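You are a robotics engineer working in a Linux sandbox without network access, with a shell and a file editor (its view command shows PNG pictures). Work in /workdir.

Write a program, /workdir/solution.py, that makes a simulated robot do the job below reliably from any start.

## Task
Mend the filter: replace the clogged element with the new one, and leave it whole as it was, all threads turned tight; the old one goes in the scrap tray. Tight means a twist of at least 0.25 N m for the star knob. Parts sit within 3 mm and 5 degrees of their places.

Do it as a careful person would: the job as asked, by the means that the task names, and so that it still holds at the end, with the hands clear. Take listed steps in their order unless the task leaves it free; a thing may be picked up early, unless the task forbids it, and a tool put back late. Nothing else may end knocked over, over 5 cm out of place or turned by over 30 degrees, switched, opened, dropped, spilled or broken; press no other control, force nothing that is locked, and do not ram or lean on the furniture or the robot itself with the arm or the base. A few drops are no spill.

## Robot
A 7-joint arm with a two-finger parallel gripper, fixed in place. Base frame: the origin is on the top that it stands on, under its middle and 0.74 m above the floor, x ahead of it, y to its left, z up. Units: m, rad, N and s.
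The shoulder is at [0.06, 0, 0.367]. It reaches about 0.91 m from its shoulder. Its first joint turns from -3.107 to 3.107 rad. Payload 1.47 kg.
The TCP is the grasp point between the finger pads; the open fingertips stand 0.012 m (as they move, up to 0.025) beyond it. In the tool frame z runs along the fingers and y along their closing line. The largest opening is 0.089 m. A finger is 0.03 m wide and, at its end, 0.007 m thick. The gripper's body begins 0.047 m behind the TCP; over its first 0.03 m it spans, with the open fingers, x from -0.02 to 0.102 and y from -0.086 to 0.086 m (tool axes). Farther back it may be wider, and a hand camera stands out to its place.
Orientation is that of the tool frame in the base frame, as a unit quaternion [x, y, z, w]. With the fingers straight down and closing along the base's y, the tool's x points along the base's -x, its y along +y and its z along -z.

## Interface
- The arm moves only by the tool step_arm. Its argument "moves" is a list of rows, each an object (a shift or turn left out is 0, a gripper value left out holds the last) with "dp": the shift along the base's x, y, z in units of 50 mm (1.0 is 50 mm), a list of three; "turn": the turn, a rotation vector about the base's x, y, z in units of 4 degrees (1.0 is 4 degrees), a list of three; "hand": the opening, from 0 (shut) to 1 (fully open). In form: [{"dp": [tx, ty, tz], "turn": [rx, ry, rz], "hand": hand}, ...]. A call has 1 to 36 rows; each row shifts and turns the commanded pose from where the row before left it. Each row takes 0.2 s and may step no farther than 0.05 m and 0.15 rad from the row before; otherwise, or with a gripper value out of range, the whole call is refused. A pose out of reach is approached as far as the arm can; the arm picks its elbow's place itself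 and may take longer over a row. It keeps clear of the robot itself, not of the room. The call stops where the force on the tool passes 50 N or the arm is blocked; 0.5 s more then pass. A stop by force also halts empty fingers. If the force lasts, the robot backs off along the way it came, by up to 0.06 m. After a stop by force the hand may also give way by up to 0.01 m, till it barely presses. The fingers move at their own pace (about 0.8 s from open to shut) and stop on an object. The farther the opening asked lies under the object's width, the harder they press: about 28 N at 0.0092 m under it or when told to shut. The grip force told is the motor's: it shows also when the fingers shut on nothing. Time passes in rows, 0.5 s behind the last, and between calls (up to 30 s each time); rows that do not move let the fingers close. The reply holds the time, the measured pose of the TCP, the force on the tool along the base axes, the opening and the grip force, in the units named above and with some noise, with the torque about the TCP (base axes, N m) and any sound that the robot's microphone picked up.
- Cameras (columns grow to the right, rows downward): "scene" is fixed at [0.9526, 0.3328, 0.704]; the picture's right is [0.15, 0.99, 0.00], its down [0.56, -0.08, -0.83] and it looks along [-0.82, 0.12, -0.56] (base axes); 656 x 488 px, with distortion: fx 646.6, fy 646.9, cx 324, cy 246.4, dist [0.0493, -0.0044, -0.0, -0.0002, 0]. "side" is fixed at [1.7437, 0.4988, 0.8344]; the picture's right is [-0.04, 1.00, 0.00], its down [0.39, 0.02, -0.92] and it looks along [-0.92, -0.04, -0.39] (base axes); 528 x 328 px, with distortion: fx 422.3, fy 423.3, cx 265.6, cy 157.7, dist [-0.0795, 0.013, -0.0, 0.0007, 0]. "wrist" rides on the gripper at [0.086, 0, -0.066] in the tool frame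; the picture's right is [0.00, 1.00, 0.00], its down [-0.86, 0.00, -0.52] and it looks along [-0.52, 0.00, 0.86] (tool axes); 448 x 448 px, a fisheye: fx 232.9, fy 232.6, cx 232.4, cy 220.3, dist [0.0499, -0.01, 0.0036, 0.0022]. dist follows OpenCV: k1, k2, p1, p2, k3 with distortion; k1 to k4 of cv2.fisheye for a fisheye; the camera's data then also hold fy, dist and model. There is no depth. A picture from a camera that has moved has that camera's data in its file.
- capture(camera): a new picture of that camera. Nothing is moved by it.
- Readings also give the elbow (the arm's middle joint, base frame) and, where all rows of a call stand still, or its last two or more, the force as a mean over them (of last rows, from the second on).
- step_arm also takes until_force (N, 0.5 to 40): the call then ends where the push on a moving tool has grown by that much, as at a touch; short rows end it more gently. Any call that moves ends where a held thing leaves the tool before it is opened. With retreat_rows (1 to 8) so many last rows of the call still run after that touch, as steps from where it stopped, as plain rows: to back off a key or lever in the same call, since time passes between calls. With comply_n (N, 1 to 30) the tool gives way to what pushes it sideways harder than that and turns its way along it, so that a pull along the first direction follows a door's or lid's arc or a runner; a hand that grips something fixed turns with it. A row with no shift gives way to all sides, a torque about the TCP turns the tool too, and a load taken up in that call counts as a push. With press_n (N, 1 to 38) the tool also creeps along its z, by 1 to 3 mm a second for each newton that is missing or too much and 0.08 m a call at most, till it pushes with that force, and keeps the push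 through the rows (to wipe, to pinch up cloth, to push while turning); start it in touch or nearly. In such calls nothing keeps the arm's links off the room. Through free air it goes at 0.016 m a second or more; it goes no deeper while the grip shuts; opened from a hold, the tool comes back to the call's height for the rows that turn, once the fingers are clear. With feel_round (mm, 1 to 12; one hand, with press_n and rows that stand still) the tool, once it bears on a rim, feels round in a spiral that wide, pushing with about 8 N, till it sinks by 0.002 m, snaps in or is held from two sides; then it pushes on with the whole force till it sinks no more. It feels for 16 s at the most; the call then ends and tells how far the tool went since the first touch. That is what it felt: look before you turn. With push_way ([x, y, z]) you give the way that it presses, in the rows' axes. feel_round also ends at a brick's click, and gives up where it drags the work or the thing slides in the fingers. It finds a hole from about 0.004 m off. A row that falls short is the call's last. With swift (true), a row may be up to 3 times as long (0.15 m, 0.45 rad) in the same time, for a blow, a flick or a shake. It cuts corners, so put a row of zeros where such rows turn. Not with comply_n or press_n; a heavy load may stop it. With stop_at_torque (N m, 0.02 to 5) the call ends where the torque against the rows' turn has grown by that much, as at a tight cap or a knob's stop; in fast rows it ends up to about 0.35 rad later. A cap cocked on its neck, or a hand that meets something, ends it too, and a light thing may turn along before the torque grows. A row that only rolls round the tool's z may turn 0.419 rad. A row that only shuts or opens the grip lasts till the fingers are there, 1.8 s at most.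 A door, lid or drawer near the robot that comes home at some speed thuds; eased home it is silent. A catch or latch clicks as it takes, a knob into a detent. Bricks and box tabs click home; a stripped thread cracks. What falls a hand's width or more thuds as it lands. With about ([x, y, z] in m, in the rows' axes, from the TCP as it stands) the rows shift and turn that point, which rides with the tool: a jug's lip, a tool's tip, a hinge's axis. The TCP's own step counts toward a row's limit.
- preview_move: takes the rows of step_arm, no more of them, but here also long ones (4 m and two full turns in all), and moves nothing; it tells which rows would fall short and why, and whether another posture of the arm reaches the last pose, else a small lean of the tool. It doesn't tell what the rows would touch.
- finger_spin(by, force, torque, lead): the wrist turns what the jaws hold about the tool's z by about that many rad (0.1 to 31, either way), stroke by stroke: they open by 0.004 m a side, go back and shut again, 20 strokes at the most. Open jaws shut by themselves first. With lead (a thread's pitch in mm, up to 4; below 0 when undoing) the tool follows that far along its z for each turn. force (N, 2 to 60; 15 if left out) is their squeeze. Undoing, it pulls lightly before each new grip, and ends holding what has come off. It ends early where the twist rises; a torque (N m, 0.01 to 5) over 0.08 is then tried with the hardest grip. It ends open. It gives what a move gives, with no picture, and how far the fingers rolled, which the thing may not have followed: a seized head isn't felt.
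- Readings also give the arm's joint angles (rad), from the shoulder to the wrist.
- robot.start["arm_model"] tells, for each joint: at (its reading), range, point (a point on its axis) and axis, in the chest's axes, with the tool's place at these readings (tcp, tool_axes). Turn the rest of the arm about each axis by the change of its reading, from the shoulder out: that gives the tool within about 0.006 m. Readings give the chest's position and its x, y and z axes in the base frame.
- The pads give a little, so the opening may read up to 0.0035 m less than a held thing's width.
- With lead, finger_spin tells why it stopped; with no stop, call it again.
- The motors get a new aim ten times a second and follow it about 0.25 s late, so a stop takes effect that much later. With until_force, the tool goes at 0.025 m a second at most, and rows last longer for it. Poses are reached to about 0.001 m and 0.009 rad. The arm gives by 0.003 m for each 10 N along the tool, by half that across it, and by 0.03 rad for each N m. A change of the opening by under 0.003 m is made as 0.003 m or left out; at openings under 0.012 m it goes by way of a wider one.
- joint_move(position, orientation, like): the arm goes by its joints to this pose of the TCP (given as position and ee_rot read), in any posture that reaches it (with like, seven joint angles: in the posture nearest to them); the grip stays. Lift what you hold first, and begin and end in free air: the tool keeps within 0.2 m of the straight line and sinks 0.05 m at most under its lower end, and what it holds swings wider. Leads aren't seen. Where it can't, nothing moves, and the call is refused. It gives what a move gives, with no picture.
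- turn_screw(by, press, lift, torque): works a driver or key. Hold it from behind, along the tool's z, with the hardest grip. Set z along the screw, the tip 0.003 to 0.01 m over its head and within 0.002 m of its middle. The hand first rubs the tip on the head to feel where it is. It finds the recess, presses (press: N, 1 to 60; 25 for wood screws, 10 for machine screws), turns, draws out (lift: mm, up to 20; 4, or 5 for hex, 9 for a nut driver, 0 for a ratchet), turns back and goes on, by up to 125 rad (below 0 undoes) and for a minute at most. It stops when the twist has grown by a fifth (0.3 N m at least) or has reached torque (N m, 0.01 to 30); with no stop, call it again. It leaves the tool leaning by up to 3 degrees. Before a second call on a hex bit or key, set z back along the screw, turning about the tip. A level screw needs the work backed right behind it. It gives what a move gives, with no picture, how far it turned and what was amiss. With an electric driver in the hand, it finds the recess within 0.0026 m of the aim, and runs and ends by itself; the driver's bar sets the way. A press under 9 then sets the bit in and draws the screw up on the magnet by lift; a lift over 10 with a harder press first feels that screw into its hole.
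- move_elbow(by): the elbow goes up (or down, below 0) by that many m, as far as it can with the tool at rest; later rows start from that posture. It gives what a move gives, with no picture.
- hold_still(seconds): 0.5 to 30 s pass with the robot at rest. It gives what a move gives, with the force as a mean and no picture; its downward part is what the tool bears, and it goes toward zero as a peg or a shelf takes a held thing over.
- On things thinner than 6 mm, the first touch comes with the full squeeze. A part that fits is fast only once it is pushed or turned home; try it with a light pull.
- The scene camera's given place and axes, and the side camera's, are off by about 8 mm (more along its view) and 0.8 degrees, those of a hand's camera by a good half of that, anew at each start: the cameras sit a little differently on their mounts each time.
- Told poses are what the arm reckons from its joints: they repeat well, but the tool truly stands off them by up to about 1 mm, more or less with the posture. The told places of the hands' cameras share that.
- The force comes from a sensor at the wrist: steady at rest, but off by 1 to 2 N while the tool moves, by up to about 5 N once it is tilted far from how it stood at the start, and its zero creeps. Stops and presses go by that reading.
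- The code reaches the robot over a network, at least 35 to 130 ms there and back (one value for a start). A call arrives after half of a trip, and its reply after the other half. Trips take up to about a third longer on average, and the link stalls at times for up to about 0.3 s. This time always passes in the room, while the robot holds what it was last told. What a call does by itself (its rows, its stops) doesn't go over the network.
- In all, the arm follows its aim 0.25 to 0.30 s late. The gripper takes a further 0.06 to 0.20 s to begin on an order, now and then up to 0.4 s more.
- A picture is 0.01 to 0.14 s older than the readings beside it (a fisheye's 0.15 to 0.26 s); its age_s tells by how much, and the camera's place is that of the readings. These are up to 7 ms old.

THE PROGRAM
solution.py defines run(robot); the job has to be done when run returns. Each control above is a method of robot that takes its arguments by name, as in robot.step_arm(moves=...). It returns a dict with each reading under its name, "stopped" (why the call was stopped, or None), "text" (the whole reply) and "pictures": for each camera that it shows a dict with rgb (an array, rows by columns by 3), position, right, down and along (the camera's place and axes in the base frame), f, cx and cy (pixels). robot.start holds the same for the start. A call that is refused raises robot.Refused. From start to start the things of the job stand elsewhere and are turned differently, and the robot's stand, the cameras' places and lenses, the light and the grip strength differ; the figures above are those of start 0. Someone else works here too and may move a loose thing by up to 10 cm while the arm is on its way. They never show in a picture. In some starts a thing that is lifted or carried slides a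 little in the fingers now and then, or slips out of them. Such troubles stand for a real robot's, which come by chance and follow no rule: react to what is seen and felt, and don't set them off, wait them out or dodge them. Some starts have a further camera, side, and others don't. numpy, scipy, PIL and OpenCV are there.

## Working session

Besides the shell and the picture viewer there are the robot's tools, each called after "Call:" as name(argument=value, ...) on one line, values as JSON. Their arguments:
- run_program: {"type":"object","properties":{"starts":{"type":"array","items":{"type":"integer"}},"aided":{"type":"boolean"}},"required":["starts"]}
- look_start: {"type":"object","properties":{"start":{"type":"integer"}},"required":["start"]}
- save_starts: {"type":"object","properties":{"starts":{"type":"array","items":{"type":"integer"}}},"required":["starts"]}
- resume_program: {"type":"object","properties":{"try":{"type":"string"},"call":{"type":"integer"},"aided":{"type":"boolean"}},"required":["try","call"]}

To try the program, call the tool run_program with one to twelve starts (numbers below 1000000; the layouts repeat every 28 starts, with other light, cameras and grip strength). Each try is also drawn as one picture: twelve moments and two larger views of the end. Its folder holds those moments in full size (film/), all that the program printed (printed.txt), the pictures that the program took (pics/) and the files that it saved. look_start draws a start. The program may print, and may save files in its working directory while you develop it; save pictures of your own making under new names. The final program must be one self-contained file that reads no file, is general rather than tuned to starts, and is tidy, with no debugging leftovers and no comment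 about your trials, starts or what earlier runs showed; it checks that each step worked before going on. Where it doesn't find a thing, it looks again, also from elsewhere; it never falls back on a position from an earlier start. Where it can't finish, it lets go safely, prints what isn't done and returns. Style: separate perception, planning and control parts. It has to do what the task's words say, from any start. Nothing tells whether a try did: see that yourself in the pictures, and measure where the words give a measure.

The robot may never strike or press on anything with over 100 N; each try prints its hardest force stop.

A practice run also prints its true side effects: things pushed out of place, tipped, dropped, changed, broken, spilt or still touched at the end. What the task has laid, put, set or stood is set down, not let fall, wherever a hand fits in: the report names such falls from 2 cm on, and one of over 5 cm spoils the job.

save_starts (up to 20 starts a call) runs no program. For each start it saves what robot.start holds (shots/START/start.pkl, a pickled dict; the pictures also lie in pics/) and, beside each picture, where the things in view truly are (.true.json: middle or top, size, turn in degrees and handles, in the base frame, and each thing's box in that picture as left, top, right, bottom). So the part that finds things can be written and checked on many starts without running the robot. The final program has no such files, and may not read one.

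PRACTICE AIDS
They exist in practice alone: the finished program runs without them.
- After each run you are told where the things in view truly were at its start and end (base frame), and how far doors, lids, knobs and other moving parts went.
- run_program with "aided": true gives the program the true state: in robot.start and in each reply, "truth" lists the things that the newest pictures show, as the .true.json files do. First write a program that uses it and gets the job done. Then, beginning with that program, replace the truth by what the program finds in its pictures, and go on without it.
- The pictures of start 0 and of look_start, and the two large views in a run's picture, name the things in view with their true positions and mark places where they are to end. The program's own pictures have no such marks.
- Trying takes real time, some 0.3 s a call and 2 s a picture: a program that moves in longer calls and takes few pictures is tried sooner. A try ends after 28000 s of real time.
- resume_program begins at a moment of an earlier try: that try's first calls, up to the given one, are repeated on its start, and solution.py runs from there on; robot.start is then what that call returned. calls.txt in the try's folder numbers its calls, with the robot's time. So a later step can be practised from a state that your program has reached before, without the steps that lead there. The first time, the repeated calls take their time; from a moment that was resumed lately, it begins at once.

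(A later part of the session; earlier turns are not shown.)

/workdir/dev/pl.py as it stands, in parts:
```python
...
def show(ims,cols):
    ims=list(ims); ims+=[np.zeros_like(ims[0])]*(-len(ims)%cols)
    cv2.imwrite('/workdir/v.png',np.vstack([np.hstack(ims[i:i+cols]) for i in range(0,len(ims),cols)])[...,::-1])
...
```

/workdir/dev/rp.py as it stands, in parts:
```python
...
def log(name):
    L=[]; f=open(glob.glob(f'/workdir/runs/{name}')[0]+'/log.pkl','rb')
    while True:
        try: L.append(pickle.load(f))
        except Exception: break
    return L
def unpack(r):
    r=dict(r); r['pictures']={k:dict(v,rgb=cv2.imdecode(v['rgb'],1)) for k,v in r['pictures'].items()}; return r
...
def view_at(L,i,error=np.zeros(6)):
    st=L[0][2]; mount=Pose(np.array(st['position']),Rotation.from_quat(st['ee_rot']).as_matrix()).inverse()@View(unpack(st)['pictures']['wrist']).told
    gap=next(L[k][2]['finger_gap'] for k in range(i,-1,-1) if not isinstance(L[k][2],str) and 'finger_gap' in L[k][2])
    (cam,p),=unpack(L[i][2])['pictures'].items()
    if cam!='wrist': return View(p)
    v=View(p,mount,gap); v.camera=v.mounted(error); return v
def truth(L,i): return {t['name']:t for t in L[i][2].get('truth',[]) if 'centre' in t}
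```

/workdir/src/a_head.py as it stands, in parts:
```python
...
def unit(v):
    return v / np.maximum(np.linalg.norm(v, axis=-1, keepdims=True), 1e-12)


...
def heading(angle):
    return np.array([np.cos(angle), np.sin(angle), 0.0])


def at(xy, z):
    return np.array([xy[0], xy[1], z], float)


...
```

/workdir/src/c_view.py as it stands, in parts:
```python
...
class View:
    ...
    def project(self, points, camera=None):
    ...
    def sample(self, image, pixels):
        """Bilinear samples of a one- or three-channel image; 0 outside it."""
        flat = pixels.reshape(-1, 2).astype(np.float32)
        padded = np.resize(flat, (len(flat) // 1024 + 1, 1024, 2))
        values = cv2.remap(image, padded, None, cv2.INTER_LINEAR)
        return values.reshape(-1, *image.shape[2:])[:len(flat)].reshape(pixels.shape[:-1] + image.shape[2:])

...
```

```bash
cd /workdir && cat src/g_job.py dev/build.py dev/logger.py dev/rp.py dev/calls.py dev/t8.py dev/t9.py dev/mont.py; tail -30 solution.py
```

```text
class Slipped(Exception):
    """The part is not, or no longer, in the hand."""


class Hand:
    """Takes parts, carries them and sets them down."""

    def __init__(self, arm, bench):
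        self.arm, self.bench = arm, bench
        self.part = None    # what is held
        self.grip = None    # its pose in the tool frame

    def travel(self, target, gap=None):
        arm = self.arm
        held = None if self.part is None else (self.part, self.grip)
        arrived = arm.follow(route(self.bench, arm.aim, target, gap or arm.gap, held), gap=gap, still=2)
        self.check_hold()
        if not arrived:
            raise Trouble(f"the arm did not get through: {arm.stopped or 'out of reach'}")

    def check_hold(self):
        if self.part is not None and abs(self.arm.gap - self.part.grip_width) > 0.007:
            self.part = None
            raise Slipped

    def close_on(self, part, pose):
        """Shuts the fingers on the part that stands at that pose."""
        self.arm.set_gap(0)
        self.part, self.grip = part, self.arm.pose.inverse() @ pose
        self.grip = Pose(self.grip.p * [1, 0, 1], self.grip.R)
        self.check_hold()
        self.bench.parts.pop(part, None)

    def look_at_grip(self):
        view = self.arm.wrist_view()
        pose, share = fit_held(self.part, self.grip, view)
        note("grip", self.part.name, (pose.p - self.grip.p) * 1e3, np.degrees(rotvec(pose.R @ self.grip.R.T)), share)
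        return pose, share

    def let_go(self):
        """Opens the fingers and draws them clear."""
        part, pose = self.part, self.arm.pose @ self.grip
        self.arm.set_gap(opening_for(part))
        self.part, self.bench.parts[part] = None, pose
        self.arm.lift(pose.p[2] + part.height + 0.045 - self.arm.aim.p[2], still=2)

    def stand_at(self, place):
        """Stands the held part upright at the place."""
        cost, tool = best_setting(self.bench, self.part, self.grip, place)
        self.travel(tool.shifted(0.12 * UP))
        self.look_at_grip()
        self.arm.move(tool.shifted(0.02 * UP))
        self.check_hold()
        touched = self.arm.feel(tool.shifted(-0.015 * UP))
        note("stand", self.part.name, touched, (self.arm.pose @ self.grip).p - place)
        self.check_hold()
        self.let_go()


class Job:
    def __init__(self, robot):
        self.arm = Arm(robot)
        self.bench = self.hand = None

    def look_round(self, place, height, direction):
        """Four views, a quarter turn apart, from above the place."""
        arm, views = self.arm, []
        arm.move(tool_pose(at(place, height), azimuth(place) - direction * 0.75 * np.pi), still=2)
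        for quarter in range(4):
            if quarter:
                arm.roll(direction * np.pi / 2, still=2)
            views.append(arm.wrist_view())
        return views

    def survey(self):
        arm = self.arm
        place = find_filter(arm.fixed_views()[:1])[0]
        arm.jump(tool_pose(at(place, 0.36), azimuth(place) - 0.75 * np.pi))
        high = self.look_round(place, 0.36, 1)
        fixed = arm.fixed_views()
        place = find_filter(high, place, 0.1)[0]
        low = self.look_round(place, 0.21, -1)
        arm.mount_error, knob, share = calibrate(high + low, place)
        chart = BenchMap(high + fixed[:1], knob.p)
        self.bench = bench = Bench(at(knob.p, 0), chart, chart.leaflet())
        self.hand = Hand(arm, bench)
        bench.tray = find_tray(high + fixed[:1], knob.p, 0.5)
        bench.parts = {part: Pose(at(knob.p, part.seat_z)) for part in (OLD, CAP, BOWL)}
        bench.parts[KNOB] = knob
        bench.parts[NEW] = find_standing(NEW, high + fixed[:1], knob.p, 0.45, bench.hidden)
        note("survey", knob.p, share, bench.tray.p, bench.parts[NEW].p)

    def stroke_start(self, knob, direction):
        """The grip across the knob's flats from which the wrist can turn a whole stroke."""
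        yaw = azimuth(knob.p) - direction * STROKE / 2
        return tool_pose(knob.p + KNOB.grip_z * UP, yaw + wrap(knob.yaw - yaw, np.pi / 3))

    def thread_holds(self):
        """Pulls lightly at the knob."""
        start = self.arm.aim
        holds = self.arm.feel(start.shifted(0.008 * UP), 5)
        if holds:
            self.arm.move(start)
        return holds

    def next_stroke(self, direction):
        self.arm.set_gap(0.05)
        self.arm.roll(-direction * STROKE, still=1)
        self.arm.set_gap(0)

    def unscrew(self):
        arm, hand, knob = self.arm, self.hand, self.bench.parts[KNOB]
        tool = self.stroke_start(knob, 1)
        hand.travel(tool.shifted(0.035 * UP), opening_for(KNOB))
        arm.feel(tool)
        arm.settle(tool)
        hand.close_on(KNOB, knob)
        hand.look_at_grip()
        for stroke in range(16):
            arm.roll(STROKE, STROKE_RISE)
            note("undo", stroke, arm.gap, arm.force, arm.torque)
            if not self.thread_holds():
                break
            self.next_stroke(1)
        self.strokes = stroke + 1
        hand.check_hold()

    def screw_on(self):
        arm, hand = self.arm, self.hand
        tool = holding_upright(hand.grip, at(self.bench.axis, ROD_TOP), azimuth(self.bench.axis) + STROKE / 2)
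        hand.travel(tool.shifted(0.012 * UP))
        hand.look_at_grip()
        arm.settle(tool.shifted(0.006 * UP))
        arm.feel(tool.shifted(-0.012 * UP))
        note("knob down", (arm.pose @ hand.grip).p)
        arm.move(Pose(at(tool.p, arm.aim.p[2] - 0.001), tool.R), still=2)
        for stroke in range(16):
            free = arm.roll(-STROKE, -STROKE_RISE, pace=0.4 if stroke < self.strokes - 3 else 0.08, stop_at_torque=0.15)
            note("do", stroke, free, arm.pose.p, arm.gap, arm.force, arm.torque)
            if not free:
                break
            if stroke < 3:
                start = arm.aim
                if not self.thread_holds():
                    note("not caught")
                    arm.roll(STROKE)
                    arm.feel(arm.aim.shifted(-0.02 * UP))
                    arm.move(Pose(at(tool.p, arm.aim.p[2] - 0.001), arm.aim.R), still=2)
                    continue
            self.next_stroke(-1)
        for _ in range(25):
            arm.roll(-0.02, still=2)
            note("tight", round(np.degrees(arm.pose.yaw), 1), arm.gap, arm.torque[2], arm.force[2])
            if abs(arm.torque[2]) > 0.45:
                break
        hand.let_go()

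    def take_off(self, part, leans=LEANS):
        arm, hand, pose = self.arm, self.hand, self.bench.parts[part]
        tool = grip_pose(part, pose, azimuth(pose.p), leans[0])
        hand.travel(Pose(at(tool.p, max(tool.p[2], ROD_TOP) + 0.05), tool.R), opening_for(part))
        view = arm.wrist_view()
        note("on rod", part.name, fit_standing(part, pose.p, [view])[0].p - pose.p, fit_standing(part, pose.p, [view])[1])
        arm.move(tool.shifted(0.03 * UP))
        arm.feel(tool)
        arm.settle(tool)
        hand.close_on(part, pose)
        hand.look_at_grip()
        if arm.feel(tool.shifted((ROD_TOP + 0.01 - part.seat_z) * UP), 12):
            note("stuck", arm.stopped)
        hand.check_hold()

    def park(self):
        hand = self.hand
        hand.stand_at(next(spot for spot in free_spots(self.bench, hand.part, self.bench.axis)
                           if np.isfinite(best_setting(self.bench, hand.part, hand.grip, spot)[0])))

    def fetch(self, part):
        arm, hand, bench = self.arm, self.hand, self.bench
        for attempt in range(5):
            pose = bench.parts[part]
            tool = best_grip(bench, part, pose)
            hand.travel(within_reach(tool.shifted(0.10 * UP)), opening_for(part))
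            found = find_standing(part, [arm.wrist_view()], pose.p, 0.03, bench.hidden)
            note("hover", part.name, None if found is None else found.p - pose.p)
            if found is None:
                place = within_reach(tool_pose(at(pose.p, 0.32), 0)).p
                hand.travel(tool_pose(place, azimuth(place) - 0.75 * np.pi))
                found = find_standing(part, self.look_round(place, 0.32, 1) + arm.fixed_views()[:1], pose.p, 0.2, bench.hidden)
                note("search", part.name, None if found is None else found.p - pose.p)
                if found is None:
                    raise Trouble("lost " + part.name)
                bench.parts[part] = found
                continue
            tool = best_grip(bench, part, found)
            hand.travel(tool.shifted(0.045 * UP))
            pose, share = fit_standing(part, found.p, [arm.wrist_view()])
            note("near", pose.p - found.p, share)
            if share < 0.5:
                continue
            _, _, _, twist, lean = stance(tool)
            yaw = azimuth(tool.p) - twist
            tool = grip_pose(part, pose, yaw + (wrap(pose.yaw - yaw, np.pi / 3) if part.lobe_depth else 0), lean)
            arm.feel(tool)
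            arm.settle(tool)
            seen, share = fit_standing(part, pose.p, [arm.wrist_view()])
            note("round", seen.p - pose.p, share)
            hand.close_on(part, pose)
            hand.look_at_grip()
            return

    def seat(self):
        arm, hand, part = self.arm, self.hand, self.hand.part
        tool = holding_upright(hand.grip, at(self.bench.axis, part.seat_z), azimuth(self.bench.axis))
        above = tool.shifted((ROD_TOP + 0.008 - part.seat_z) * UP)
        hand.travel(above.shifted(0.01 * UP))
        hand.look_at_grip()
        arm.settle(above)
        for attempt in range(3):
            touched = arm.feel(Pose(at(arm.aim.p, tool.p[2] - 0.006), tool.R), 4)
            note("seat", part.name, touched, arm.pose.p - tool.p)
            if arm.pose.p[2] - tool.p[2] < 0.003:
                break
            arm.feel_for_hole(3)
            note("felt", arm.pose.p - tool.p, arm.stopped)
        hand.let_go()
        arm.wrist_view()

    def do(self):
        self.survey()
        self.unscrew()
        self.park()
        for part in (BOWL, CAP):
            self.take_off(part)
            self.park()
        place = at(self.bench.tray.p, TRAY_FLOOR)
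        pose = self.bench.parts[OLD]
        costs = [best_setting(self.bench, OLD, grip_pose(OLD, pose, 0, lean).inverse() @ pose, place)[0] for lean in LEANS]
        self.take_off(OLD, [LEANS[int(np.argmin(costs))]])
        self.hand.stand_at(place)
        for part in (NEW, CAP, BOWL):
            self.fetch(part)
            self.seat()
        self.fetch(KNOB)
        self.screw_on()
        self.arm.lift(0.08)


STROKE = np.radians(240)
STROKE_RISE = PITCH * STROKE / (2 * np.pi)


def run(robot):
    try:
        Job(robot).do()
    except Slipped:
        note("SLIPPED")
        robot.hold_still(seconds=2)
        robot.capture(camera="wrist"), robot.capture(camera="scene")
import glob,sys,re
src=''.join(open(f).read() for f in sorted(glob.glob('/workdir/src/[a-z]_*.py')))
if 'dev' in sys.argv: src+=open('/workdir/dev/logger.py').read()
else: src=re.sub(r'(?m)^ *note\(.*\n','',src)
compile(src,'solution.py','exec')
open('/workdir/solution.py','w').write(src); print(len(src.splitlines()),'lines')


import pickle as _pickle, traceback as _tb, os as _os, zlib as _zlib
_NOTES = []
_ROBOT = None
def _fmt(x):
    if isinstance(x, np.ndarray): return '[' + ' '.join('%.4f' % v if abs(x).max() < 1.0 else '%.2f' % v for v in x.ravel()) + ']'
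    if isinstance(x, float): return '%.3f' % x
    return str(x)[:110]
def note(*a):
    line = '%3d %5.1f ' % (_ROBOT.n, _ROBOT.time) + ' '.join(map(_fmt, a))
    if _ROBOT.replay: print(line)
    else: open('notes.txt', 'a').write(line + '\n')
def _pack(reply):
    reply = dict(reply)
    reply['pictures'] = {k: dict(v, rgb=cv2.imencode('.png', v['rgb'])[1]) for k, v in (reply.get('pictures') or {}).items()}
    return reply
class _Logged:
    replay = False
    def __init__(s, robot):
        s.r = robot; s.start = robot.start; s.Refused = robot.Refused; s.n = 0; s.time = robot.start['time']
        s.f = open('log.pkl', 'wb'); _pickle.dump(('start', {}, _pack(s.start)), s.f)
    def __getattr__(s, name):
        def call(**kw):
            try: reply = getattr(s.r, name)(**kw)
            except s.Refused as e:
                _pickle.dump((name, kw, str(e)), s.f); s.f.flush(); note('REFUSED', name, str(e)); raise
            s.n += 1; s.time = reply.get('time', s.time)
            _pickle.dump((name, kw, _pack(reply)), s.f); s.f.flush()
            return reply
        return call
_run = run
def run(robot):
    global _ROBOT
    _ROBOT = robot if getattr(robot, 'replay', False) is True else _Logged(robot)
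    try: _run(_ROBOT)
    except Exception:
        if _ROBOT.replay: raise
        note('EXC'); open('notes.txt', 'a').write(_tb.format_exc()); print(_tb.format_exc()[-500:])
# replay helpers: L=log('012_start1') ; replay(L)
import glob,pickle,json,time,sys
exec(''.join(open(f).read() for f in sorted(glob.glob('/workdir/src/[a-z]_*.py')))+open('/workdir/dev/logger.py').read())
exec(open('/workdir/dev/pl.py').read().split('STS=')[1].split('\n',1)[1])
np.set_printoptions(precision=2,suppress=True,linewidth=170)
def log(name):
    L=[]; f=open(glob.glob(f'/workdir/runs/{name}')[0]+'/log.pkl','rb')
    while True:
        try: L.append(pickle.load(f))
        except Exception: break
    return L
def unpack(r):
    r=dict(r); r['pictures']={k:dict(v,rgb=cv2.imdecode(v['rgb'],1)) for k,v in r['pictures'].items()}; return r
class End(BaseException): pass
class Fake:
    replay=True
    class Refused(Exception): pass
    def __init__(s,L,upto=None): s.L=L; s.start=unpack(L[0][2]); s.n=0; s.i=0; s.time=0.; s.upto=upto or len(L)-1
    def __getattr__(s,name):
        def call(**kw):
            s.i+=1
            if s.i>s.upto: raise End('end of log')
            n,k,r=s.L[s.i]
            if n!=name: raise End(f'diverged at {s.i}: {name} vs {n}')
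            if isinstance(r,str): raise s.Refused(r)
            s.n+=1; s.time=r.get('time',s.time); return unpack(r)
        return call
def job_at(L,upto=None,quiet=False):
    global _ROBOT
    _ROBOT=Fake(L,upto); j=Job(_ROBOT)
    try: j.do()
    except End as e: print(e)
    return j
def view_at(L,i,error=np.zeros(6)):
    st=L[0][2]; mount=Pose(np.array(st['position']),Rotation.from_quat(st['ee_rot']).as_matrix()).inverse()@View(unpack(st)['pictures']['wrist']).told
    gap=next(L[k][2]['finger_gap'] for k in range(i,-1,-1) if not isinstance(L[k][2],str) and 'finger_gap' in L[k][2])
    (cam,p),=unpack(L[i][2])['pictures'].items()
    if cam!='wrist': return View(p)
    v=View(p,mount,gap); v.camera=v.mounted(error); return v
def truth(L,i): return {t['name']:t for t in L[i][2].get('truth',[]) if 'centre' in t}
import sys,pickle,glob,numpy as np
f=open(glob.glob(f'/workdir/runs/{sys.argv[1]}')[0]+'/log.pkl','rb'); L=[]
while True:
    try: L.append(pickle.load(f))
    except Exception: break
a=int(sys.argv[2]); b=int(sys.argv[3]) if len(sys.argv)>3 else len(L)
if a<0: a+=len(L)
for i in range(a,min(b+1,len(L))):
    n,k,r=L[i]
    if isinstance(r,str): print(i,n,'REFUSED',r[:200]); continue
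    if n=='capture':
        print(i,'cap',k['camera'],*['| %s %s t%s'%(t['name'].split()[-1][:4],t['centre'],t['tilt']) for t in r.get('truth',[]) if 'centre' in t and len(sys.argv)>4 and any(w in t['name'] for w in sys.argv[4:])]); continue
    if 'position' not in r: print(i,n,r['text'][:150]); continue
    print(i,n[:4],len(k.get('moves',[])),{x:y for x,y in k.items() if x not in('moves','position','orientation','like')} or '',r['time'],r['position'],'q7 %.2f'%r['joint angles'][6],'F',r['contact_force'],'T',r['torque'][2],r['finger_gap'],r['grasp_force'],(r['stopped'] or '')[:45],*[l[:90] for l in r['text'].split('\n') if any(w in l for w in('sound','reach','heard','felt'))])
exec(open('/workdir/dev/rp.py').read())
L=log('012_start8'); j=job_at(L,21); b=j.bench; ch=b.chart
print(b.leaflet, truth(L,5).keys())
ims=[cv2.resize((np.stack([ch.wood,ch.paper,(b.distance(ch.points+0.005*UP)<0.003)*1.],-1)*255).astype(np.uint8),(448,448))]
caps=[i for i in range(len(L)) if L[i][0]=='capture']; print(caps)
ims+=[view_at(L,i).rgb.astype(np.uint8) for i in caps if i<14 and L[i][1]['camera']=='wrist']
v=view_at(L,80,j.arm.mount_error); ims.append(cv2.resize(v.rgb[180:380,132:332].astype(np.uint8),(448,448),interpolation=cv2.INTER_CUBIC))
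show(ims,3)
import sys
exec(open('/workdir/dev/rp.py').read())
L=log(sys.argv[1])
for i in range(int(sys.argv[2]),int(sys.argv[3])):
    n,k,r=L[i]; T=truth(L,i); t=[v for q,v in T.items() if sys.argv[4] in q]
    print(i,n[:4],r.get('position'),r.get('contact_force'),r.get('torque',[0]*3)[2],r.get('finger_gap'),r.get('joint angles',[0]*7)[2],(t[0]['centre'],t[0]['yaw'],t[0]['tilt'],t[0]['foot_top_z']) if t else None, (r.get('stopped') or '')[:20])
import sys,glob
from PIL import Image, ImageDraw
# mont.py rundir cols size names...
d,cols,size=sys.argv[1],int(sys.argv[2]),int(sys.argv[3]); names=sys.argv[4:]
d=glob.glob(f'/workdir/runs/{d}*')[0]
fs=[sorted(glob.glob(f'{d}/pics/{n}*.png'))[-1] for n in names] if names else sorted(glob.glob(f'{d}/pics/*wrist.png'))
W=Image.new('RGB',(size*cols,size*((len(fs)+cols-1)//cols)))
for i,f in enumerate(fs):
    im=Image.open(f).convert('RGB'); im.thumbnail((size,size)) if im.width>size else None
    if im.width<size: im=im.resize((size,size*im.height//im.width),Image.LANCZOS)
    ImageDraw.Draw(im).text((3,3),f.split('/')[-1][:3],fill=(255,255,0)); W.paste(im,(size*(i%cols),size*(i//cols)))
W.save('/workdir/v.png')
    if _ROBOT.replay: print(line)
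    else: open('notes.txt', 'a').write(line + '\n')
def _pack(reply):
    reply = dict(reply)
    reply['pictures'] = {k: dict(v, rgb=cv2.imencode('.png', v['rgb'])[1]) for k, v in (reply.get('pictures') or {}).items()}
    return reply
class _Logged:
    replay = False
    def __init__(s, robot):
        s.r = robot; s.start = robot.start; s.Refused = robot.Refused; s.n = 0; s.time = robot.start['time']
        s.f = open('log.pkl', 'wb'); _pickle.dump(('start', {}, _pack(s.start)), s.f)
    def __getattr__(s, name):
        def call(**kw):
            try: reply = getattr(s.r, name)(**kw)
            except s.Refused as e:
                _pickle.dump((name, kw, str(e)), s.f); s.f.flush(); note('REFUSED', name, str(e)); raise
            s.n += 1; s.time = reply.get('time', s.time)
            _pickle.dump((name, kw, _pack(reply)), s.f); s.f.flush()
            return reply
        return call
_run = run
def run(robot):
    global _ROBOT
    _ROBOT = robot if getattr(robot, 'replay', False) is True else _Logged(robot)
    try: _run(_ROBOT)
    except Exception:
        if _ROBOT.replay: raise
        note('EXC'); open('notes.txt', 'a').write(_tb.format_exc()); print(_tb.format_exc()[-500:])
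def _run(robot):
    Job(robot).survey()
```

Call:
run_program(starts=[68,69,70,71,72,73,74,75], aided=true)

```text
start 68: the program ran to its end; ended at 18 s after 21 calls; force stops 0; side effects: none; picture: runs/020_start68/film.png
truly, at the start (base frame, m): new element middle [0.71, -0.259, 0.04], turned 87.0 degrees; filter bowl middle [0.587, -0.262, 0.092], turned -45.0 degrees; star knob middle [0.587, -0.262, 0.156], turned -45.0 degrees; scrap tray top [0.445, -0.092, 0.004], turned -45.0 degrees; scrap tray middle [0.445, -0.092, 0.018], turned -45.0 degrees
truly, at the end (base frame, m): new element middle [0.71, -0.259, 0.04], turned 87.0 degrees; filter bowl middle [0.587, -0.262, 0.092], turned -45.0 degrees; star knob middle [0.587, -0.262, 0.156], turned -45.0 degrees; scrap tray top [0.445, -0.092, 0.004], turned -45.0 degrees; coolant filter leaflet middle [0.806, -0.108, 0.133], turned -36.0 degrees; scrap tray middle [0.445, -0.092, 0.018], turned -45.0 degrees

start 69: the program ran to its end; ended at 21 s after 21 calls; force stops 0; side effects: none; picture: runs/020_start69/film.png
truly, at the start (base frame, m): new element middle [0.049, 0.653, 0.04], turned -52.0 degrees; filter bowl middle [0.127, 0.509, 0.092], turned -135.0 degrees; star knob middle [0.127, 0.509, 0.156], turned -135.0 degrees; scrap tray top [0.297, 0.651, 0.004], turned -135.0 degrees; coolant filter leaflet middle [0.386, 0.409, 0.133], turned -142.0 degrees
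truly, at the end (base frame, m): new element middle [0.049, 0.653, 0.04], turned -52.0 degrees; filter bowl middle [0.127, 0.509, 0.092], turned -135.0 degrees; star knob middle [0.127, 0.509, 0.156], turned -135.0 degrees; scrap tray top [0.297, 0.651, 0.004], turned -135.0 degrees; coolant filter leaflet middle [0.386, 0.409, 0.133], turned -142.0 degrees; scrap tray middle [0.297, 0.651, 0.018], turned -135.0 degrees

start 70: the program ran to its end; ended at 20 s after 21 calls; force stops 0; side effects: none; picture: runs/020_start70/film.png
truly, at the start (base frame, m): new element middle [0.148, 0.671, 0.04], turned -166.0 degrees; filter bowl middle [0.27, 0.55, 0.092], turned 90.0 degrees; star knob middle [0.27, 0.55, 0.156], turned 90.0 degrees; scrap tray top [0.25, 0.33, 0.004], turned 90.0 degrees; coolant filter leaflet middle [-0.095, 0.558, 0.133], turned 95.0 degrees
truly, at the end (base frame, m): new element middle [0.148, 0.671, 0.04], turned -166.0 degrees; filter bowl middle [0.27, 0.55, 0.092], turned 90.0 degrees; star knob middle [0.27, 0.55, 0.156], turned 90.0 degrees; scrap tray top [0.25, 0.33, 0.004], turned 90.0 degrees; scrap tray middle [0.25, 0.33, 0.018], turned 90.0 degrees; coolant filter leaflet middle [-0.095, 0.558, 0.133], turned 95.0 degrees

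start 71: the program ran to its end; ended at 17 s after 21 calls; force stops 0; side effects: none; picture: runs/020_start71/film.png
truly, at the start (base frame, m): new element middle [0.119, -0.455, 0.04], turned -152.0 degrees; filter bowl middle [0.23, -0.6, 0.092], turned -90.0 degrees; star knob middle [0.23, -0.6, 0.156], turned -90.0 degrees; scrap tray top [0.25, -0.38, 0.004], turned -90.0 degrees; scrap tray middle [0.25, -0.38, 0.018], turned -90.0 degrees
truly, at the end (base frame, m): new element middle [0.119, -0.455, 0.04], turned -152.0 degrees; filter bowl middle [0.23, -0.6, 0.092], turned -90.0 degrees; star knob middle [0.23, -0.6, 0.156], turned -90.0 degrees; scrap tray top [0.25, -0.38, 0.004], turned -90.0 degrees; scrap tray middle [0.25, -0.38, 0.018], turned -90.0 degrees; coolant filter leaflet middle [0.569, -0.572, 0.133], turned -78.0 degrees

start 72: the program ran to its end; ended at 17 s after 21 calls; force stops 0; side effects: none; picture: runs/020_start72/film.png
truly, at the start (base frame, m): new element middle [0.308, -0.161, 0.04], turned -175.0 degrees; filter bowl middle [0.509, -0.268, 0.092], turned 135.0 degrees; star knob middle [0.509, -0.268, 0.156], turned 135.0 degrees; scrap tray top [0.651, -0.438, 0.004], turned 135.0 degrees; coolant filter leaflet middle [0.319, -0.399, 0.133], turned 137.0 degrees
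truly, at the end (base frame, m): new element middle [0.308, -0.161, 0.04], turned -175.0 degrees; filter bowl middle [0.509, -0.268, 0.092], turned 135.0 degrees; star knob middle [0.509, -0.268, 0.156], turned 135.0 degrees; scrap tray top [0.651, -0.438, 0.004], turned 135.0 degrees; coolant filter leaflet middle [0.319, -0.399, 0.133], turned 137.0 degrees; scrap tray middle [0.651, -0.438, 0.018], turned 135.0 degrees

start 73: the program ran to its end; ended at 18 s after 21 calls; force stops 0; side effects: none; picture: runs/020_start73/film.png
truly, at the start (base frame, m): new element middle [0.735, -0.314, 0.04], turned 7.0 degrees; filter bowl middle [0.552, -0.297, 0.092], turned -45.0 degrees; star knob middle [0.552, -0.297, 0.156], turned -45.0 degrees; scrap tray top [0.41, -0.127, 0.004], turned -45.0 degrees; scrap tray middle [0.41, -0.127, 0.018], turned -45.0 degrees
truly, at the end (base frame, m): new element middle [0.735, -0.314, 0.04], turned 7.0 degrees; filter bowl middle [0.552, -0.297, 0.092], turned -45.0 degrees; star knob middle [0.552, -0.297, 0.156], turned -45.0 degrees; scrap tray top [0.41, -0.127, 0.004], turned -45.0 degrees; scrap tray middle [0.41, -0.127, 0.018], turned -45.0 degrees; coolant filter leaflet middle [0.794, -0.054, 0.133], turned -57.0 degrees

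start 74: the program ran to its end; ended at 17 s after 21 calls; force stops 0; side effects: none; picture: runs/020_start74/film.png
truly, at the start (base frame, m): new element middle [0.637, -0.308, 0.04], turned 93.0 degrees; filter bowl middle [0.516, -0.191, 0.092], turned -45.0 degrees; star knob middle [0.516, -0.191, 0.156], turned -45.0 degrees; scrap tray top [0.375, -0.021, 0.004], turned -45.0 degrees; scrap tray middle [0.375, -0.021, 0.018], turned -45.0 degrees
truly, at the end (base frame, m): new element middle [0.637, -0.308, 0.04], turned 93.0 degrees; filter bowl middle [0.516, -0.191, 0.092], turned -45.0 degrees; star knob middle [0.516, -0.191, 0.156], turned -45.0 degrees; scrap tray top [0.375, -0.021, 0.004], turned -45.0 degrees; coolant filter leaflet middle [0.778, -0.085, 0.133], turned -53.0 degrees; scrap tray middle [0.375, -0.021, 0.018], turned -45.0 degrees

start 75: the program ran to its end; ended at 18 s after 21 calls; force stops 0; side effects: none; picture: runs/020_start75/film.png
truly, at the start (base frame, m): new element middle [0.333, -0.686, 0.04], turned -36.0 degrees; filter bowl middle [0.23, -0.6, 0.092], turned -90.0 degrees; star knob middle [0.23, -0.6, 0.156], turned -90.0 degrees; scrap tray top [0.25, -0.38, 0.004], turned -90.0 degrees
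truly, at the end (base frame, m): new element middle [0.333, -0.686, 0.04], turned -36.0 degrees; filter bowl middle [0.23, -0.6, 0.092], turned -90.0 degrees; star knob middle [0.23, -0.6, 0.156], turned -90.0 degrees; scrap tray top [0.25, -0.38, 0.004], turned -90.0 degrees; scrap tray middle [0.25, -0.38, 0.018], turned -90.0 degrees; coolant filter leaflet middle [0.537, -0.582, 0.133], turned -81.0 degrees
```

Call:
run_program(starts=[76,77,78,79,80,81,82,83], aided=true)

```text
start 76: the program ran to its end; ended at 21 s after 21 calls; force stops 0; side effects: none; picture: runs/021_start76/film.png
truly, at the start (base frame, m): new element middle [0.59, -0.125, 0.04], turned -141.0 degrees; filter bowl middle [0.481, -0.156, 0.092], turned -45.0 degrees; star knob middle [0.481, -0.156, 0.156], turned -45.0 degrees; scrap tray top [0.339, 0.014, 0.004], turned -45.0 degrees; scrap tray middle [0.339, 0.014, 0.018], turned -45.0 degrees; coolant filter leaflet middle [0.702, 0.002, 0.133], turned -38.0 degrees
truly, at the end (base frame, m): new element middle [0.59, -0.125, 0.04], turned -141.0 degrees; filter bowl middle [0.481, -0.156, 0.092], turned -45.0 degrees; star knob middle [0.481, -0.156, 0.156], turned -45.0 degrees; scrap tray top [0.339, 0.014, 0.004], turned -45.0 degrees; coolant filter leaflet middle [0.702, 0.002, 0.133], turned -38.0 degrees; scrap tray middle [0.339, 0.014, 0.018], turned -45.0 degrees

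start 77: the program ran to its end; ended at 20 s after 21 calls; force stops 0; side effects: none; picture: runs/021_start77/film.png
truly, at the start (base frame, m): new element middle [0.71, 0.211, 0.04], turned 139.0 degrees; filter bowl middle [0.55, 0.23, 0.092], turned 0.0 degrees; star knob middle [0.55, 0.23, 0.156], turned 0.0 degrees; scrap tray top [0.33, 0.25, 0.004], turned 0.0 degrees; coolant filter leaflet middle [0.429, 0.554, 0.133], turned -16.0 degrees
truly, at the end (base frame, m): new element middle [0.71, 0.211, 0.04], turned 139.0 degrees; filter bowl middle [0.55, 0.23, 0.092], turned 0.0 degrees; star knob middle [0.55, 0.23, 0.156], turned 0.0 degrees; scrap tray top [0.33, 0.25, 0.004], turned 0.0 degrees; scrap tray middle [0.33, 0.25, 0.018], turned 0.0 degrees; coolant filter leaflet middle [0.429, 0.554, 0.133], turned -16.0 degrees

start 78: the program ran to its end; ended at 0 s after 2 calls; force stops 0; side effects: none; picture: runs/021_start78/film.png
truly, at the start (base frame, m): new element middle [0.327, 0.272, 0.04], turned 56.0 degrees; filter bowl middle [0.23, 0.55, 0.092], turned -90.0 degrees; star knob middle [0.23, 0.55, 0.156], turned -90.0 degrees; scrap tray top [0.25, 0.77, 0.004], turned -90.0 degrees
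truly, at the end (base frame, m): new element middle [0.327, 0.272, 0.04], turned 56.0 degrees; filter bowl middle [0.23, 0.55, 0.092], turned -90.0 degrees; star knob middle [0.23, 0.55, 0.156], turned -90.0 degrees; scrap tray top [0.25, 0.77, 0.004], turned -90.0 degrees
Traceback (most recent call last):
  File "solution.py", line 1163, in run
    try: _run(_ROBOT)
         ~~~~^^^^^^^^
  File "solution.py", line 1168, in _run
    Job(robot).survey()
    ~~~~~~~~~~~~~~~~~^^
  File "solution.py", line 945, in survey
    place = find_filter(arm.fixed_views()[:1])[0]
            ~~~~~~~~~~~~~~~~~~~~~~~~~~~~~~~~~~^^^
IndexError: list index out of range

start 79: the program ran to its end; ended at 21 s after 21 calls; force stops 0; side effects: none; picture: runs/021_start79/film.png
truly, at the start (base frame, m): new element middle [0.418, 0.616, 0.04], turned -47.0 degrees; filter bowl middle [0.226, 0.552, 0.092], turned 45.0 degrees; star knob middle [0.226, 0.552, 0.156], turned 45.0 degrees; scrap tray top [0.057, 0.41, 0.004], turned 45.0 degrees; scrap tray middle [0.057, 0.41, 0.018], turned 45.0 degrees; coolant filter leaflet middle [-0.048, 0.667, 0.133], turned 29.0 degrees
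truly, at the end (base frame, m): new element middle [0.418, 0.616, 0.04], turned -47.0 degrees; filter bowl middle [0.226, 0.552, 0.092], turned 45.0 degrees; star knob middle [0.226, 0.552, 0.156], turned 45.0 degrees; scrap tray top [0.057, 0.41, 0.004], turned 45.0 degrees; scrap tray middle [0.057, 0.41, 0.018], turned 45.0 degrees; coolant filter leaflet middle [-0.048, 0.667, 0.133], turned 29.0 degrees

start 80: the program ran to its end; ended at 17 s after 21 calls; force stops 0; side effects: none; picture: runs/021_start80/film.png
truly, at the start (base frame, m): new element middle [0.736, -0.413, 0.04], turned -78.0 degrees; filter bowl middle [0.552, -0.226, 0.092], turned -45.0 degrees; star knob middle [0.552, -0.226, 0.156], turned -45.0 degrees; scrap tray top [0.41, -0.057, 0.004], turned -45.0 degrees
truly, at the end (base frame, m): new element middle [0.736, -0.413, 0.04], turned -78.0 degrees; filter bowl middle [0.552, -0.226, 0.092], turned -45.0 degrees; star knob middle [0.552, -0.226, 0.156], turned -45.0 degrees; scrap tray top [0.41, -0.057, 0.004], turned -45.0 degrees; scrap tray middle [0.41, -0.057, 0.018], turned -45.0 degrees; coolant filter leaflet middle [0.847, -0.104, 0.133], turned -34.0 degrees

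start 81: the program ran to its end; ended at 23 s after 21 calls; force stops 0; side effects: none; picture: runs/021_start81/film.png
truly, at the start (base frame, m): new element middle [0.605, -0.34, 0.04], turned 179.0 degrees; filter bowl middle [0.481, -0.226, 0.092], turned -45.0 degrees; star knob middle [0.481, -0.226, 0.156], turned -45.0 degrees; scrap tray top [0.339, -0.057, 0.004], turned -45.0 degrees; coolant filter leaflet middle [0.61, 0.09, 0.133], turned -53.0 degrees; scrap tray middle [0.339, -0.057, 0.018], turned -45.0 degrees
truly, at the end (base frame, m): new element middle [0.605, -0.34, 0.04], turned 179.0 degrees; filter bowl middle [0.481, -0.226, 0.092], turned -45.0 degrees; star knob middle [0.481, -0.226, 0.156], turned -45.0 degrees; scrap tray top [0.339, -0.057, 0.004], turned -45.0 degrees; scrap tray middle [0.339, -0.057, 0.018], turned -45.0 degrees; coolant filter leaflet middle [0.61, 0.09, 0.133], turned -53.0 degrees

start 82: the program ran to its end; ended at 22 s after 21 calls; force stops 0; side effects: none; picture: runs/021_start82/film.png
truly, at the start (base frame, m): new element middle [0.512, 0.325, 0.04], turned 55.0 degrees; filter bowl middle [0.438, 0.41, 0.092], turned 45.0 degrees; star knob middle [0.438, 0.41, 0.156], turned 45.0 degrees; scrap tray top [0.269, 0.269, 0.004], turned 45.0 degrees; scrap tray middle [0.269, 0.269, 0.018], turned 45.0 degrees
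truly, at the end (base frame, m): new element middle [0.512, 0.325, 0.04], turned 55.0 degrees; filter bowl middle [0.438, 0.41, 0.092], turned 45.0 degrees; star knob middle [0.438, 0.41, 0.156], turned 45.0 degrees; scrap tray top [0.269, 0.269, 0.004], turned 45.0 degrees; scrap tray middle [0.269, 0.269, 0.018], turned 45.0 degrees; coolant filter leaflet middle [0.091, 0.6, 0.133], turned 47.0 degrees

start 83: the program ran to its end; ended at 21 s after 21 calls; force stops 0; side effects: none; picture: runs/021_start83/film.png
truly, at the start (base frame, m): new element middle [0.491, 0.534, 0.04], turned -86.0 degrees; filter bowl middle [0.368, 0.481, 0.092], turned 45.0 degrees; star knob middle [0.368, 0.481, 0.156], turned 45.0 degrees; scrap tray top [0.198, 0.339, 0.004], turned 45.0 degrees; scrap tray middle [0.198, 0.339, 0.018], turned 45.0 degrees
truly, at the end (base frame, m): new element middle [0.491, 0.534, 0.04], turned -86.0 degrees; filter bowl middle [0.368, 0.481, 0.092], turned 45.0 degrees; star knob middle [0.368, 0.481, 0.156], turned 45.0 degrees; scrap tray top [0.198, 0.339, 0.004], turned 45.0 degrees; scrap tray middle [0.198, 0.339, 0.018], turned 45.0 degrees; coolant filter leaflet middle [0.193, 0.712, 0.133], turned 60.0 degrees
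```

```bash
cd /workdir && cat dev/pl.py && ls runs/021_start78 runs/021_start78/pics && python3 - <<'E'
exec(open('/workdir/dev/rp.py').read())
L=log('021_start78')
st=unpack(L[0][2])
print(st['pictures'].keys(),[ (n,k) for n,k,r in L[1:]])
ims=[cv2.resize(p['rgb'],(656,488)) for p in st['pictures'].values()]
v=view_at(L,1)
ims.append((np.stack([v.cues['red'],v.cues['wood'],v.cues['blue']],-1)*255).astype(np.uint8))
show(ims,2)
E
```

```text
import glob,pickle,json,time
exec(''.join(open(f).read() for f in sorted(glob.glob('/workdir/src/[a-e]_*.py'))))
np.set_printoptions(precision=2,suppress=True,linewidth=170)
def load(st):
    D=pickle.load(open(f'/workdir/runs/010_start{st}/log.pkl','rb'))
    V=[View(l['pic'],Pose(l['p'],l['R']),l['gap']) if l['cam']=='wrist' else View(l['pic']) for l in D['log']]
    T={t['name']:t for l in D['log'] for t in l['truth']}
    return D,V,T
STS=[4,6,11,13,15,16,22,24,36,42]
def overlay(view,items,size=400,pad=12):
    allp=np.vstack([view.project(pose.to_outer(model_edges(part,pose,view,cov)[0])) for part,pose,cov in items])
    c=(allp.min(0)+allp.max(0))/2; w=(allp.max(0)-allp.min(0)).max()+2*pad; s=size/w
    M=np.array([[s,0,size/2-s*c[0]],[0,s,size/2-s*c[1]]])
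    im=cv2.warpAffine((view.rgb*(0.7+0.3*view.valid[...,None])).astype(np.uint8),M,(size,size),flags=cv2.INTER_CUBIC)
    for p in allp: cv2.circle(im,tuple(np.round((M@[*p,1])*8).astype(int)),8,(0,255,0),-1,cv2.LINE_AA,3)
    return im
def show(ims,cols):
    ims=list(ims); ims+=[np.zeros_like(ims[0])]*(-len(ims)%cols)
    cv2.imwrite('/workdir/v.png',np.vstack([np.hstack(ims[i:i+cols]) for i in range(0,len(ims),cols)])[...,::-1])
def overlay(view,items,size=400,pad=8,reach=1.5):
    allp=np.vstack([view.project(pose.to_outer(model_edges(part,pose,view,cov)[0])) for part,pose,cov in items])
    c=(allp.min(0)+allp.max(0))/2; w=(allp.max(0)-allp.min(0)).max()+2*pad; s=size/w
    M=np.array([[s,0,size/2-s*c[0]],[0,s,size/2-s*c[1]]])
    im=cv2.warpAffine((view.rgb*(0.7+0.3*view.valid[...,None])).astype(np.uint8),M,(size,size),flags=cv2.INTER_CUBIC)
    def dot(p,col): cv2.circle(im,tuple(np.round((M@[*p,1])*8).astype(int)),8,col,-1,cv2.LINE_AA,3)
    for p in allp: dot(p,(255,0,0))
    for part,pose,cov in items:
        for p in match_edges(part,pose,view,reach,cov)[1]: dot(p,(0,255,0))
    return im
runs/021_start78:
calls.txt
film
film.png
log.pkl
notes.txt
pics
printed.txt
solution.py

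runs/021_start78/pics:
000_scene.json
000_scene.png
000_side.json
000_side.png
000_wrist.json
000_wrist.png
001_scene.json
001_scene.png
002_side.json
002_side.png
dict_keys(['scene', 'wrist', 'side']) [('capture', {'camera': 'scene'}), ('capture', {'camera': 'side'})]
```

View /workdir/v.png

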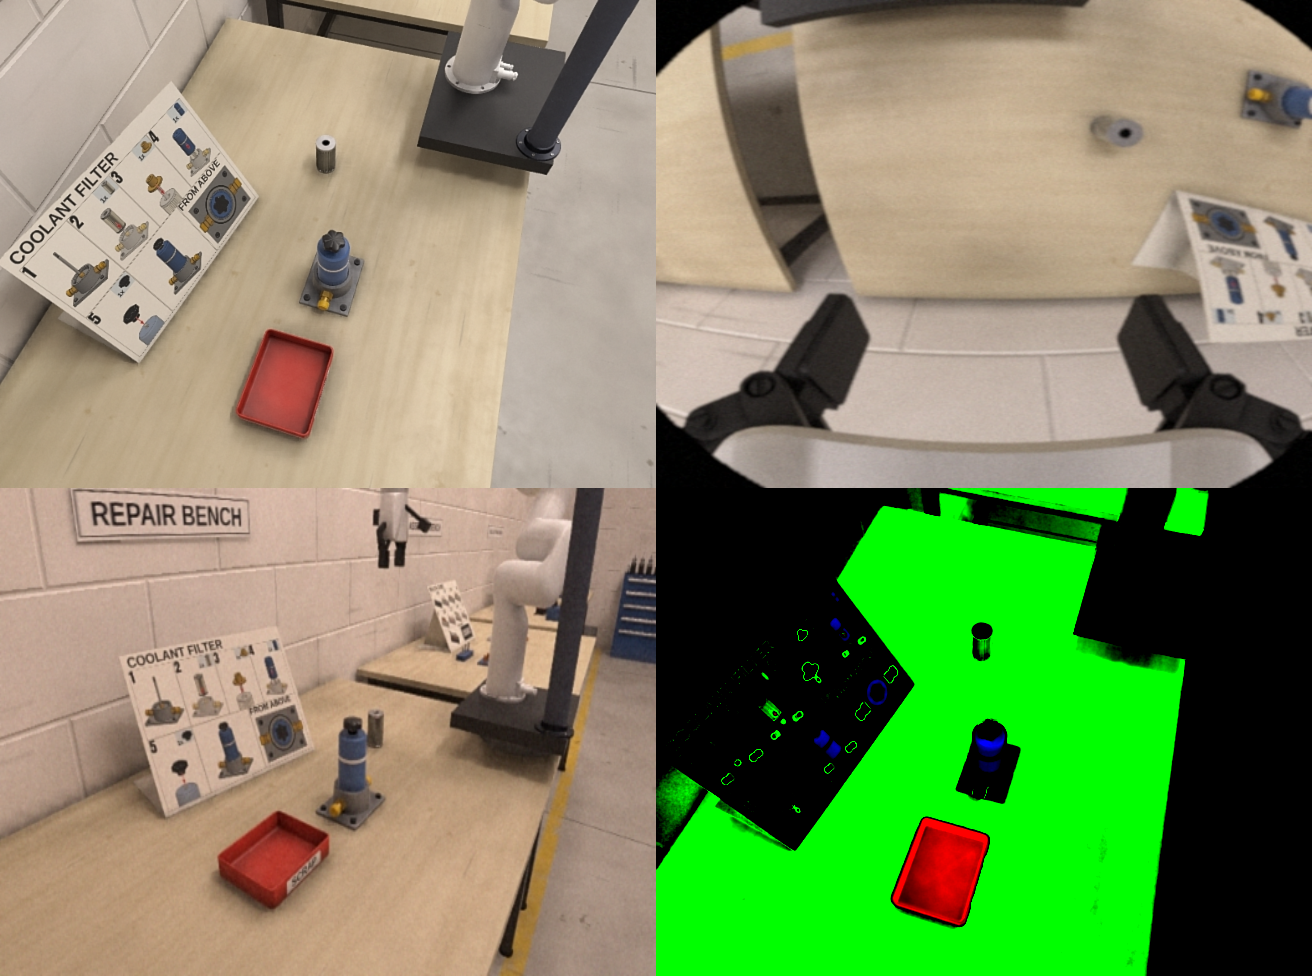

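```bash
cd /workdir && ls shots/0 shots/0/pics; cat shots/0/pics/*scene.true.json | head -c 1500; cat > dev/c1.py <<'E'
exec(open('/workdir/dev/rp.py').read())
import os
rows=[]
def lv(v,pts):
    px=v.project(pts); ok=v.sample(v.valid,px)>0.99
    if ok.sum()<3: return [np.nan]*3
    return [np.median(v.sample(v.levels[k],px)[ok]) for k in ('blue','brass','dark')]
for d in sorted(glob.glob('runs/019_*')+glob.glob('runs/02[01]_*')):
    L=log(os.path.basename(d)); T={}
    for i in range(len(L)): T.update(truth(L,i))
    c=np.array(T['filter bowl']['centre'])
    out=[]
    for i in range(len(L)):
        if L[i][0]=='capture' and i<12:
            v=view_at(L,i); cam=L[i][1]['camera']
            if cam=='side': continue
            e=unit(at(v.camera.p-c,0)); a=np.arctan2(e[1],e[0])
            pts=np.array([at(c,z)+0.029*heading(a+da) for z in (0.07,0.08,0.09,0.115,0.125,0.135) for da in(-.5,0,.5)])
            if cam=='wrist': pts=np.array([at(c,0.144)+0.025*heading(a+da) for da in np.linspace(-1,1,7)])
            out.append((cam[0],round(lv(v,pts)[0],2)))
    print(d[-7:],out)
E
python3 dev/c1.py
```

```text
shots/0:
pics
start.pkl

shots/0/pics:
000_scene.json
000_scene.png
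000_scene.true.json
000_side.json
000_side.png
000_side.true.json
000_wrist.json
000_wrist.png
000_wrist.true.json
{"time_s": 0.0, "things": [{"name": "new element", "centre": [0.394, 0.638, 0.04], "size": [0.044, 0.044, 0.08], "yaw": 67.0, "tilt": 0, "foot_top_z": [0.0, 0.08], "box": [460, 373, 502, 440]}, {"name": "filter bowl", "centre": [0.297, 0.552, 0.092], "size": [0.058, 0.058, 0.104], "yaw": 45.0, "tilt": 0, "foot_top_z": [0.04, 0.144], "box": [380, 298, 427, 373]}, {"name": "star knob", "centre": [0.297, 0.552, 0.156], "size": [0.04, 0.04, 0.024], "yaw": 45.0, "tilt": 0, "foot_top_z": [0.144, 0.169], "box": [392, 285, 423, 311]}, {"name": "scrap tray", "top": [0.127, 0.41, 0.004], "size": [0.154, 0.124], "yaw": 45.0}]}start56 [('s', np.float32(0.58)), ('w', np.float32(0.81)), ('w', np.float32(0.8)), ('w', np.float32(0.65)), ('w', np.float32(0.67))]
start57 [('s', np.float32(0.71)), ('w', np.float32(0.76)), ('w', np.float32(0.73)), ('w', np.float32(0.58)), ('w', np.float32(0.57))]
start58 [('s', np.float32(0.38)), ('w', np.float32(0.7)), ('w', np.float32(0.79)), ('w', np.float32(0.71)), ('w', np.float32(0.49))]
start59 [('s', np.float32(0.62)), ('w', np.float32(0.75)), ('w', np.float32(0.78)), ('w', np.float32(0.54)), ('w', np.float32(0.67))]
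start60 [('s', np.float32(0.73)), ('w', np.float32(0.76)), ('w', np.float32(0.8)), ('w', np.float32(0.7)), ('w', np.float32(0.63))]
start61 [('s', np.float32(0.78)), ('w', np.float32(0.57)), ('w', np.float32(0.76)), ('w', np.float32(0.69)), ('w', np.float32(0.46))]
start62 [('s', np.float32(0.74)), ('w', np.float32(0.8)), ('w', np.float32(0.82)), ('w', np.float32(0.72)), ('w', np.float32(0.63))]
start63 [('s', np.float32(0.75)), ('w', np.float32(0.58)), ('w', np.float32(0.78)), ('w', np.float32(0.58)), ('w', np.float32(0.53))]
start64 [('s', np.float32(0.73)), ('w', np.float32(0.73)), ('w', np.float32(0.77)), ('w', np.float32(0.7)), ('w', np.float32(0.56))]
start65 [('s', np.float32(0.77)), ('w', np.float32(0.8)), ('w', np.float32(0.82)), ('w', np.float32(0.74)), ('w', np.float32(0.64))]
start66 [('s', np.float32(0.74)), ('w', np.float32(0.79)), ('w', np.float32(0.76)), ('w', np.float32(0.69)), ('w', np.float32(0.68))]
start67 [('s', np.float32(0.66)), ('w', np.float32(0.62)), ('w', np.float32(0.62)), ('w', np.float32(0.75)), ('w', np.float32(0.81))]
start68 [('s', np.float32(0.75)), ('w', np.float32(0.8)), ('w', np.float32(0.77)), ('w', np.float32(0.67)), ('w', np.float32(0.69))]
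start69 [('s', np.float32(0.75)), ('w', np.float32(0.67)), ('w', np.float32(0.64)), ('w', np.float32(0.8)), ('w', np.float32(0.78))]
start70 [('s', np.float32(0.75)), ('w', np.float32(0.59)), ('w', np.float32(0.78)), ('w', np.float32(0.62)), ('w', np.float32(0.49))]
start71 [('s', np.float32(0.34)), ('w', np.float32(0.78)), ('w', np.float32(0.82)), ('w', np.float32(0.71)), ('w', np.float32(0.65))]
start72 [('s', np.float32(0.68)), ('w', np.float32(0.71)), ('w', np.float32(0.56)), ('w', np.float32(0.77)), ('w', np.float32(0.77))]
start73 [('s', np.float32(0.77)), ('w', np.float32(0.82)), ('w', np.float32(0.83)), ('w', np.float32(0.8)), ('w', np.float32(0.71))]
start74 [('s', np.float32(0.75)), ('w', np.float32(0.81)), ('w', np.float32(0.84)), ('w', np.float32(0.77)), ('w', np.float32(0.71))]
start75 [('s', np.float32(0.74)), ('w', np.float32(0.78)), ('w', np.float32(0.73)), ('w', np.float32(0.61)), ('w', np.float32(0.66))]
start76 [('s', np.float32(0.75)), ('w', np.float32(0.8)), ('w', np.float32(0.8)), ('w', np.float32(0.74)), ('w', np.float32(0.65))]
start77 [('s', np.float32(0.59)), ('w', np.float32(0.8)), ('w', np.float32(0.78)), ('w', np.float32(0.69)), ('w', np.float32(0.68))]
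start78 [('s', np.float32(0.56))]
start79 [('s', np.float32(0.76)), ('w', np.float32(0.81)), ('w', np.float32(0.8)), ('w', np.float32(0.65)), ('w', np.float32(0.65))]
start80 [('s', np.float32(0.72)), ('w', np.float32(0.82)), ('w', np.float32(0.81)), ('w', np.float32(0.69)), ('w', np.float32(0.68))]
start81 [('s', np.float32(0.75)), ('w', np.float32(0.76)), ('w', np.float32(0.78)), ('w', np.float32(0.69)), ('w', np.float32(0.56))]
start82 [('s', np.float32(0.76)), ('w', np.float32(0.79)), ('w', np.float32(0.81)), ('w', np.float32(0.77)), ('w', np.float32(0.62))]
start83 [('s', np.float32(0.65)), ('w', np.float32(0.78)), ('w', np.float32(0.81)), ('w', np.float32(0.7)), ('w', np.float32(0.64))]
```

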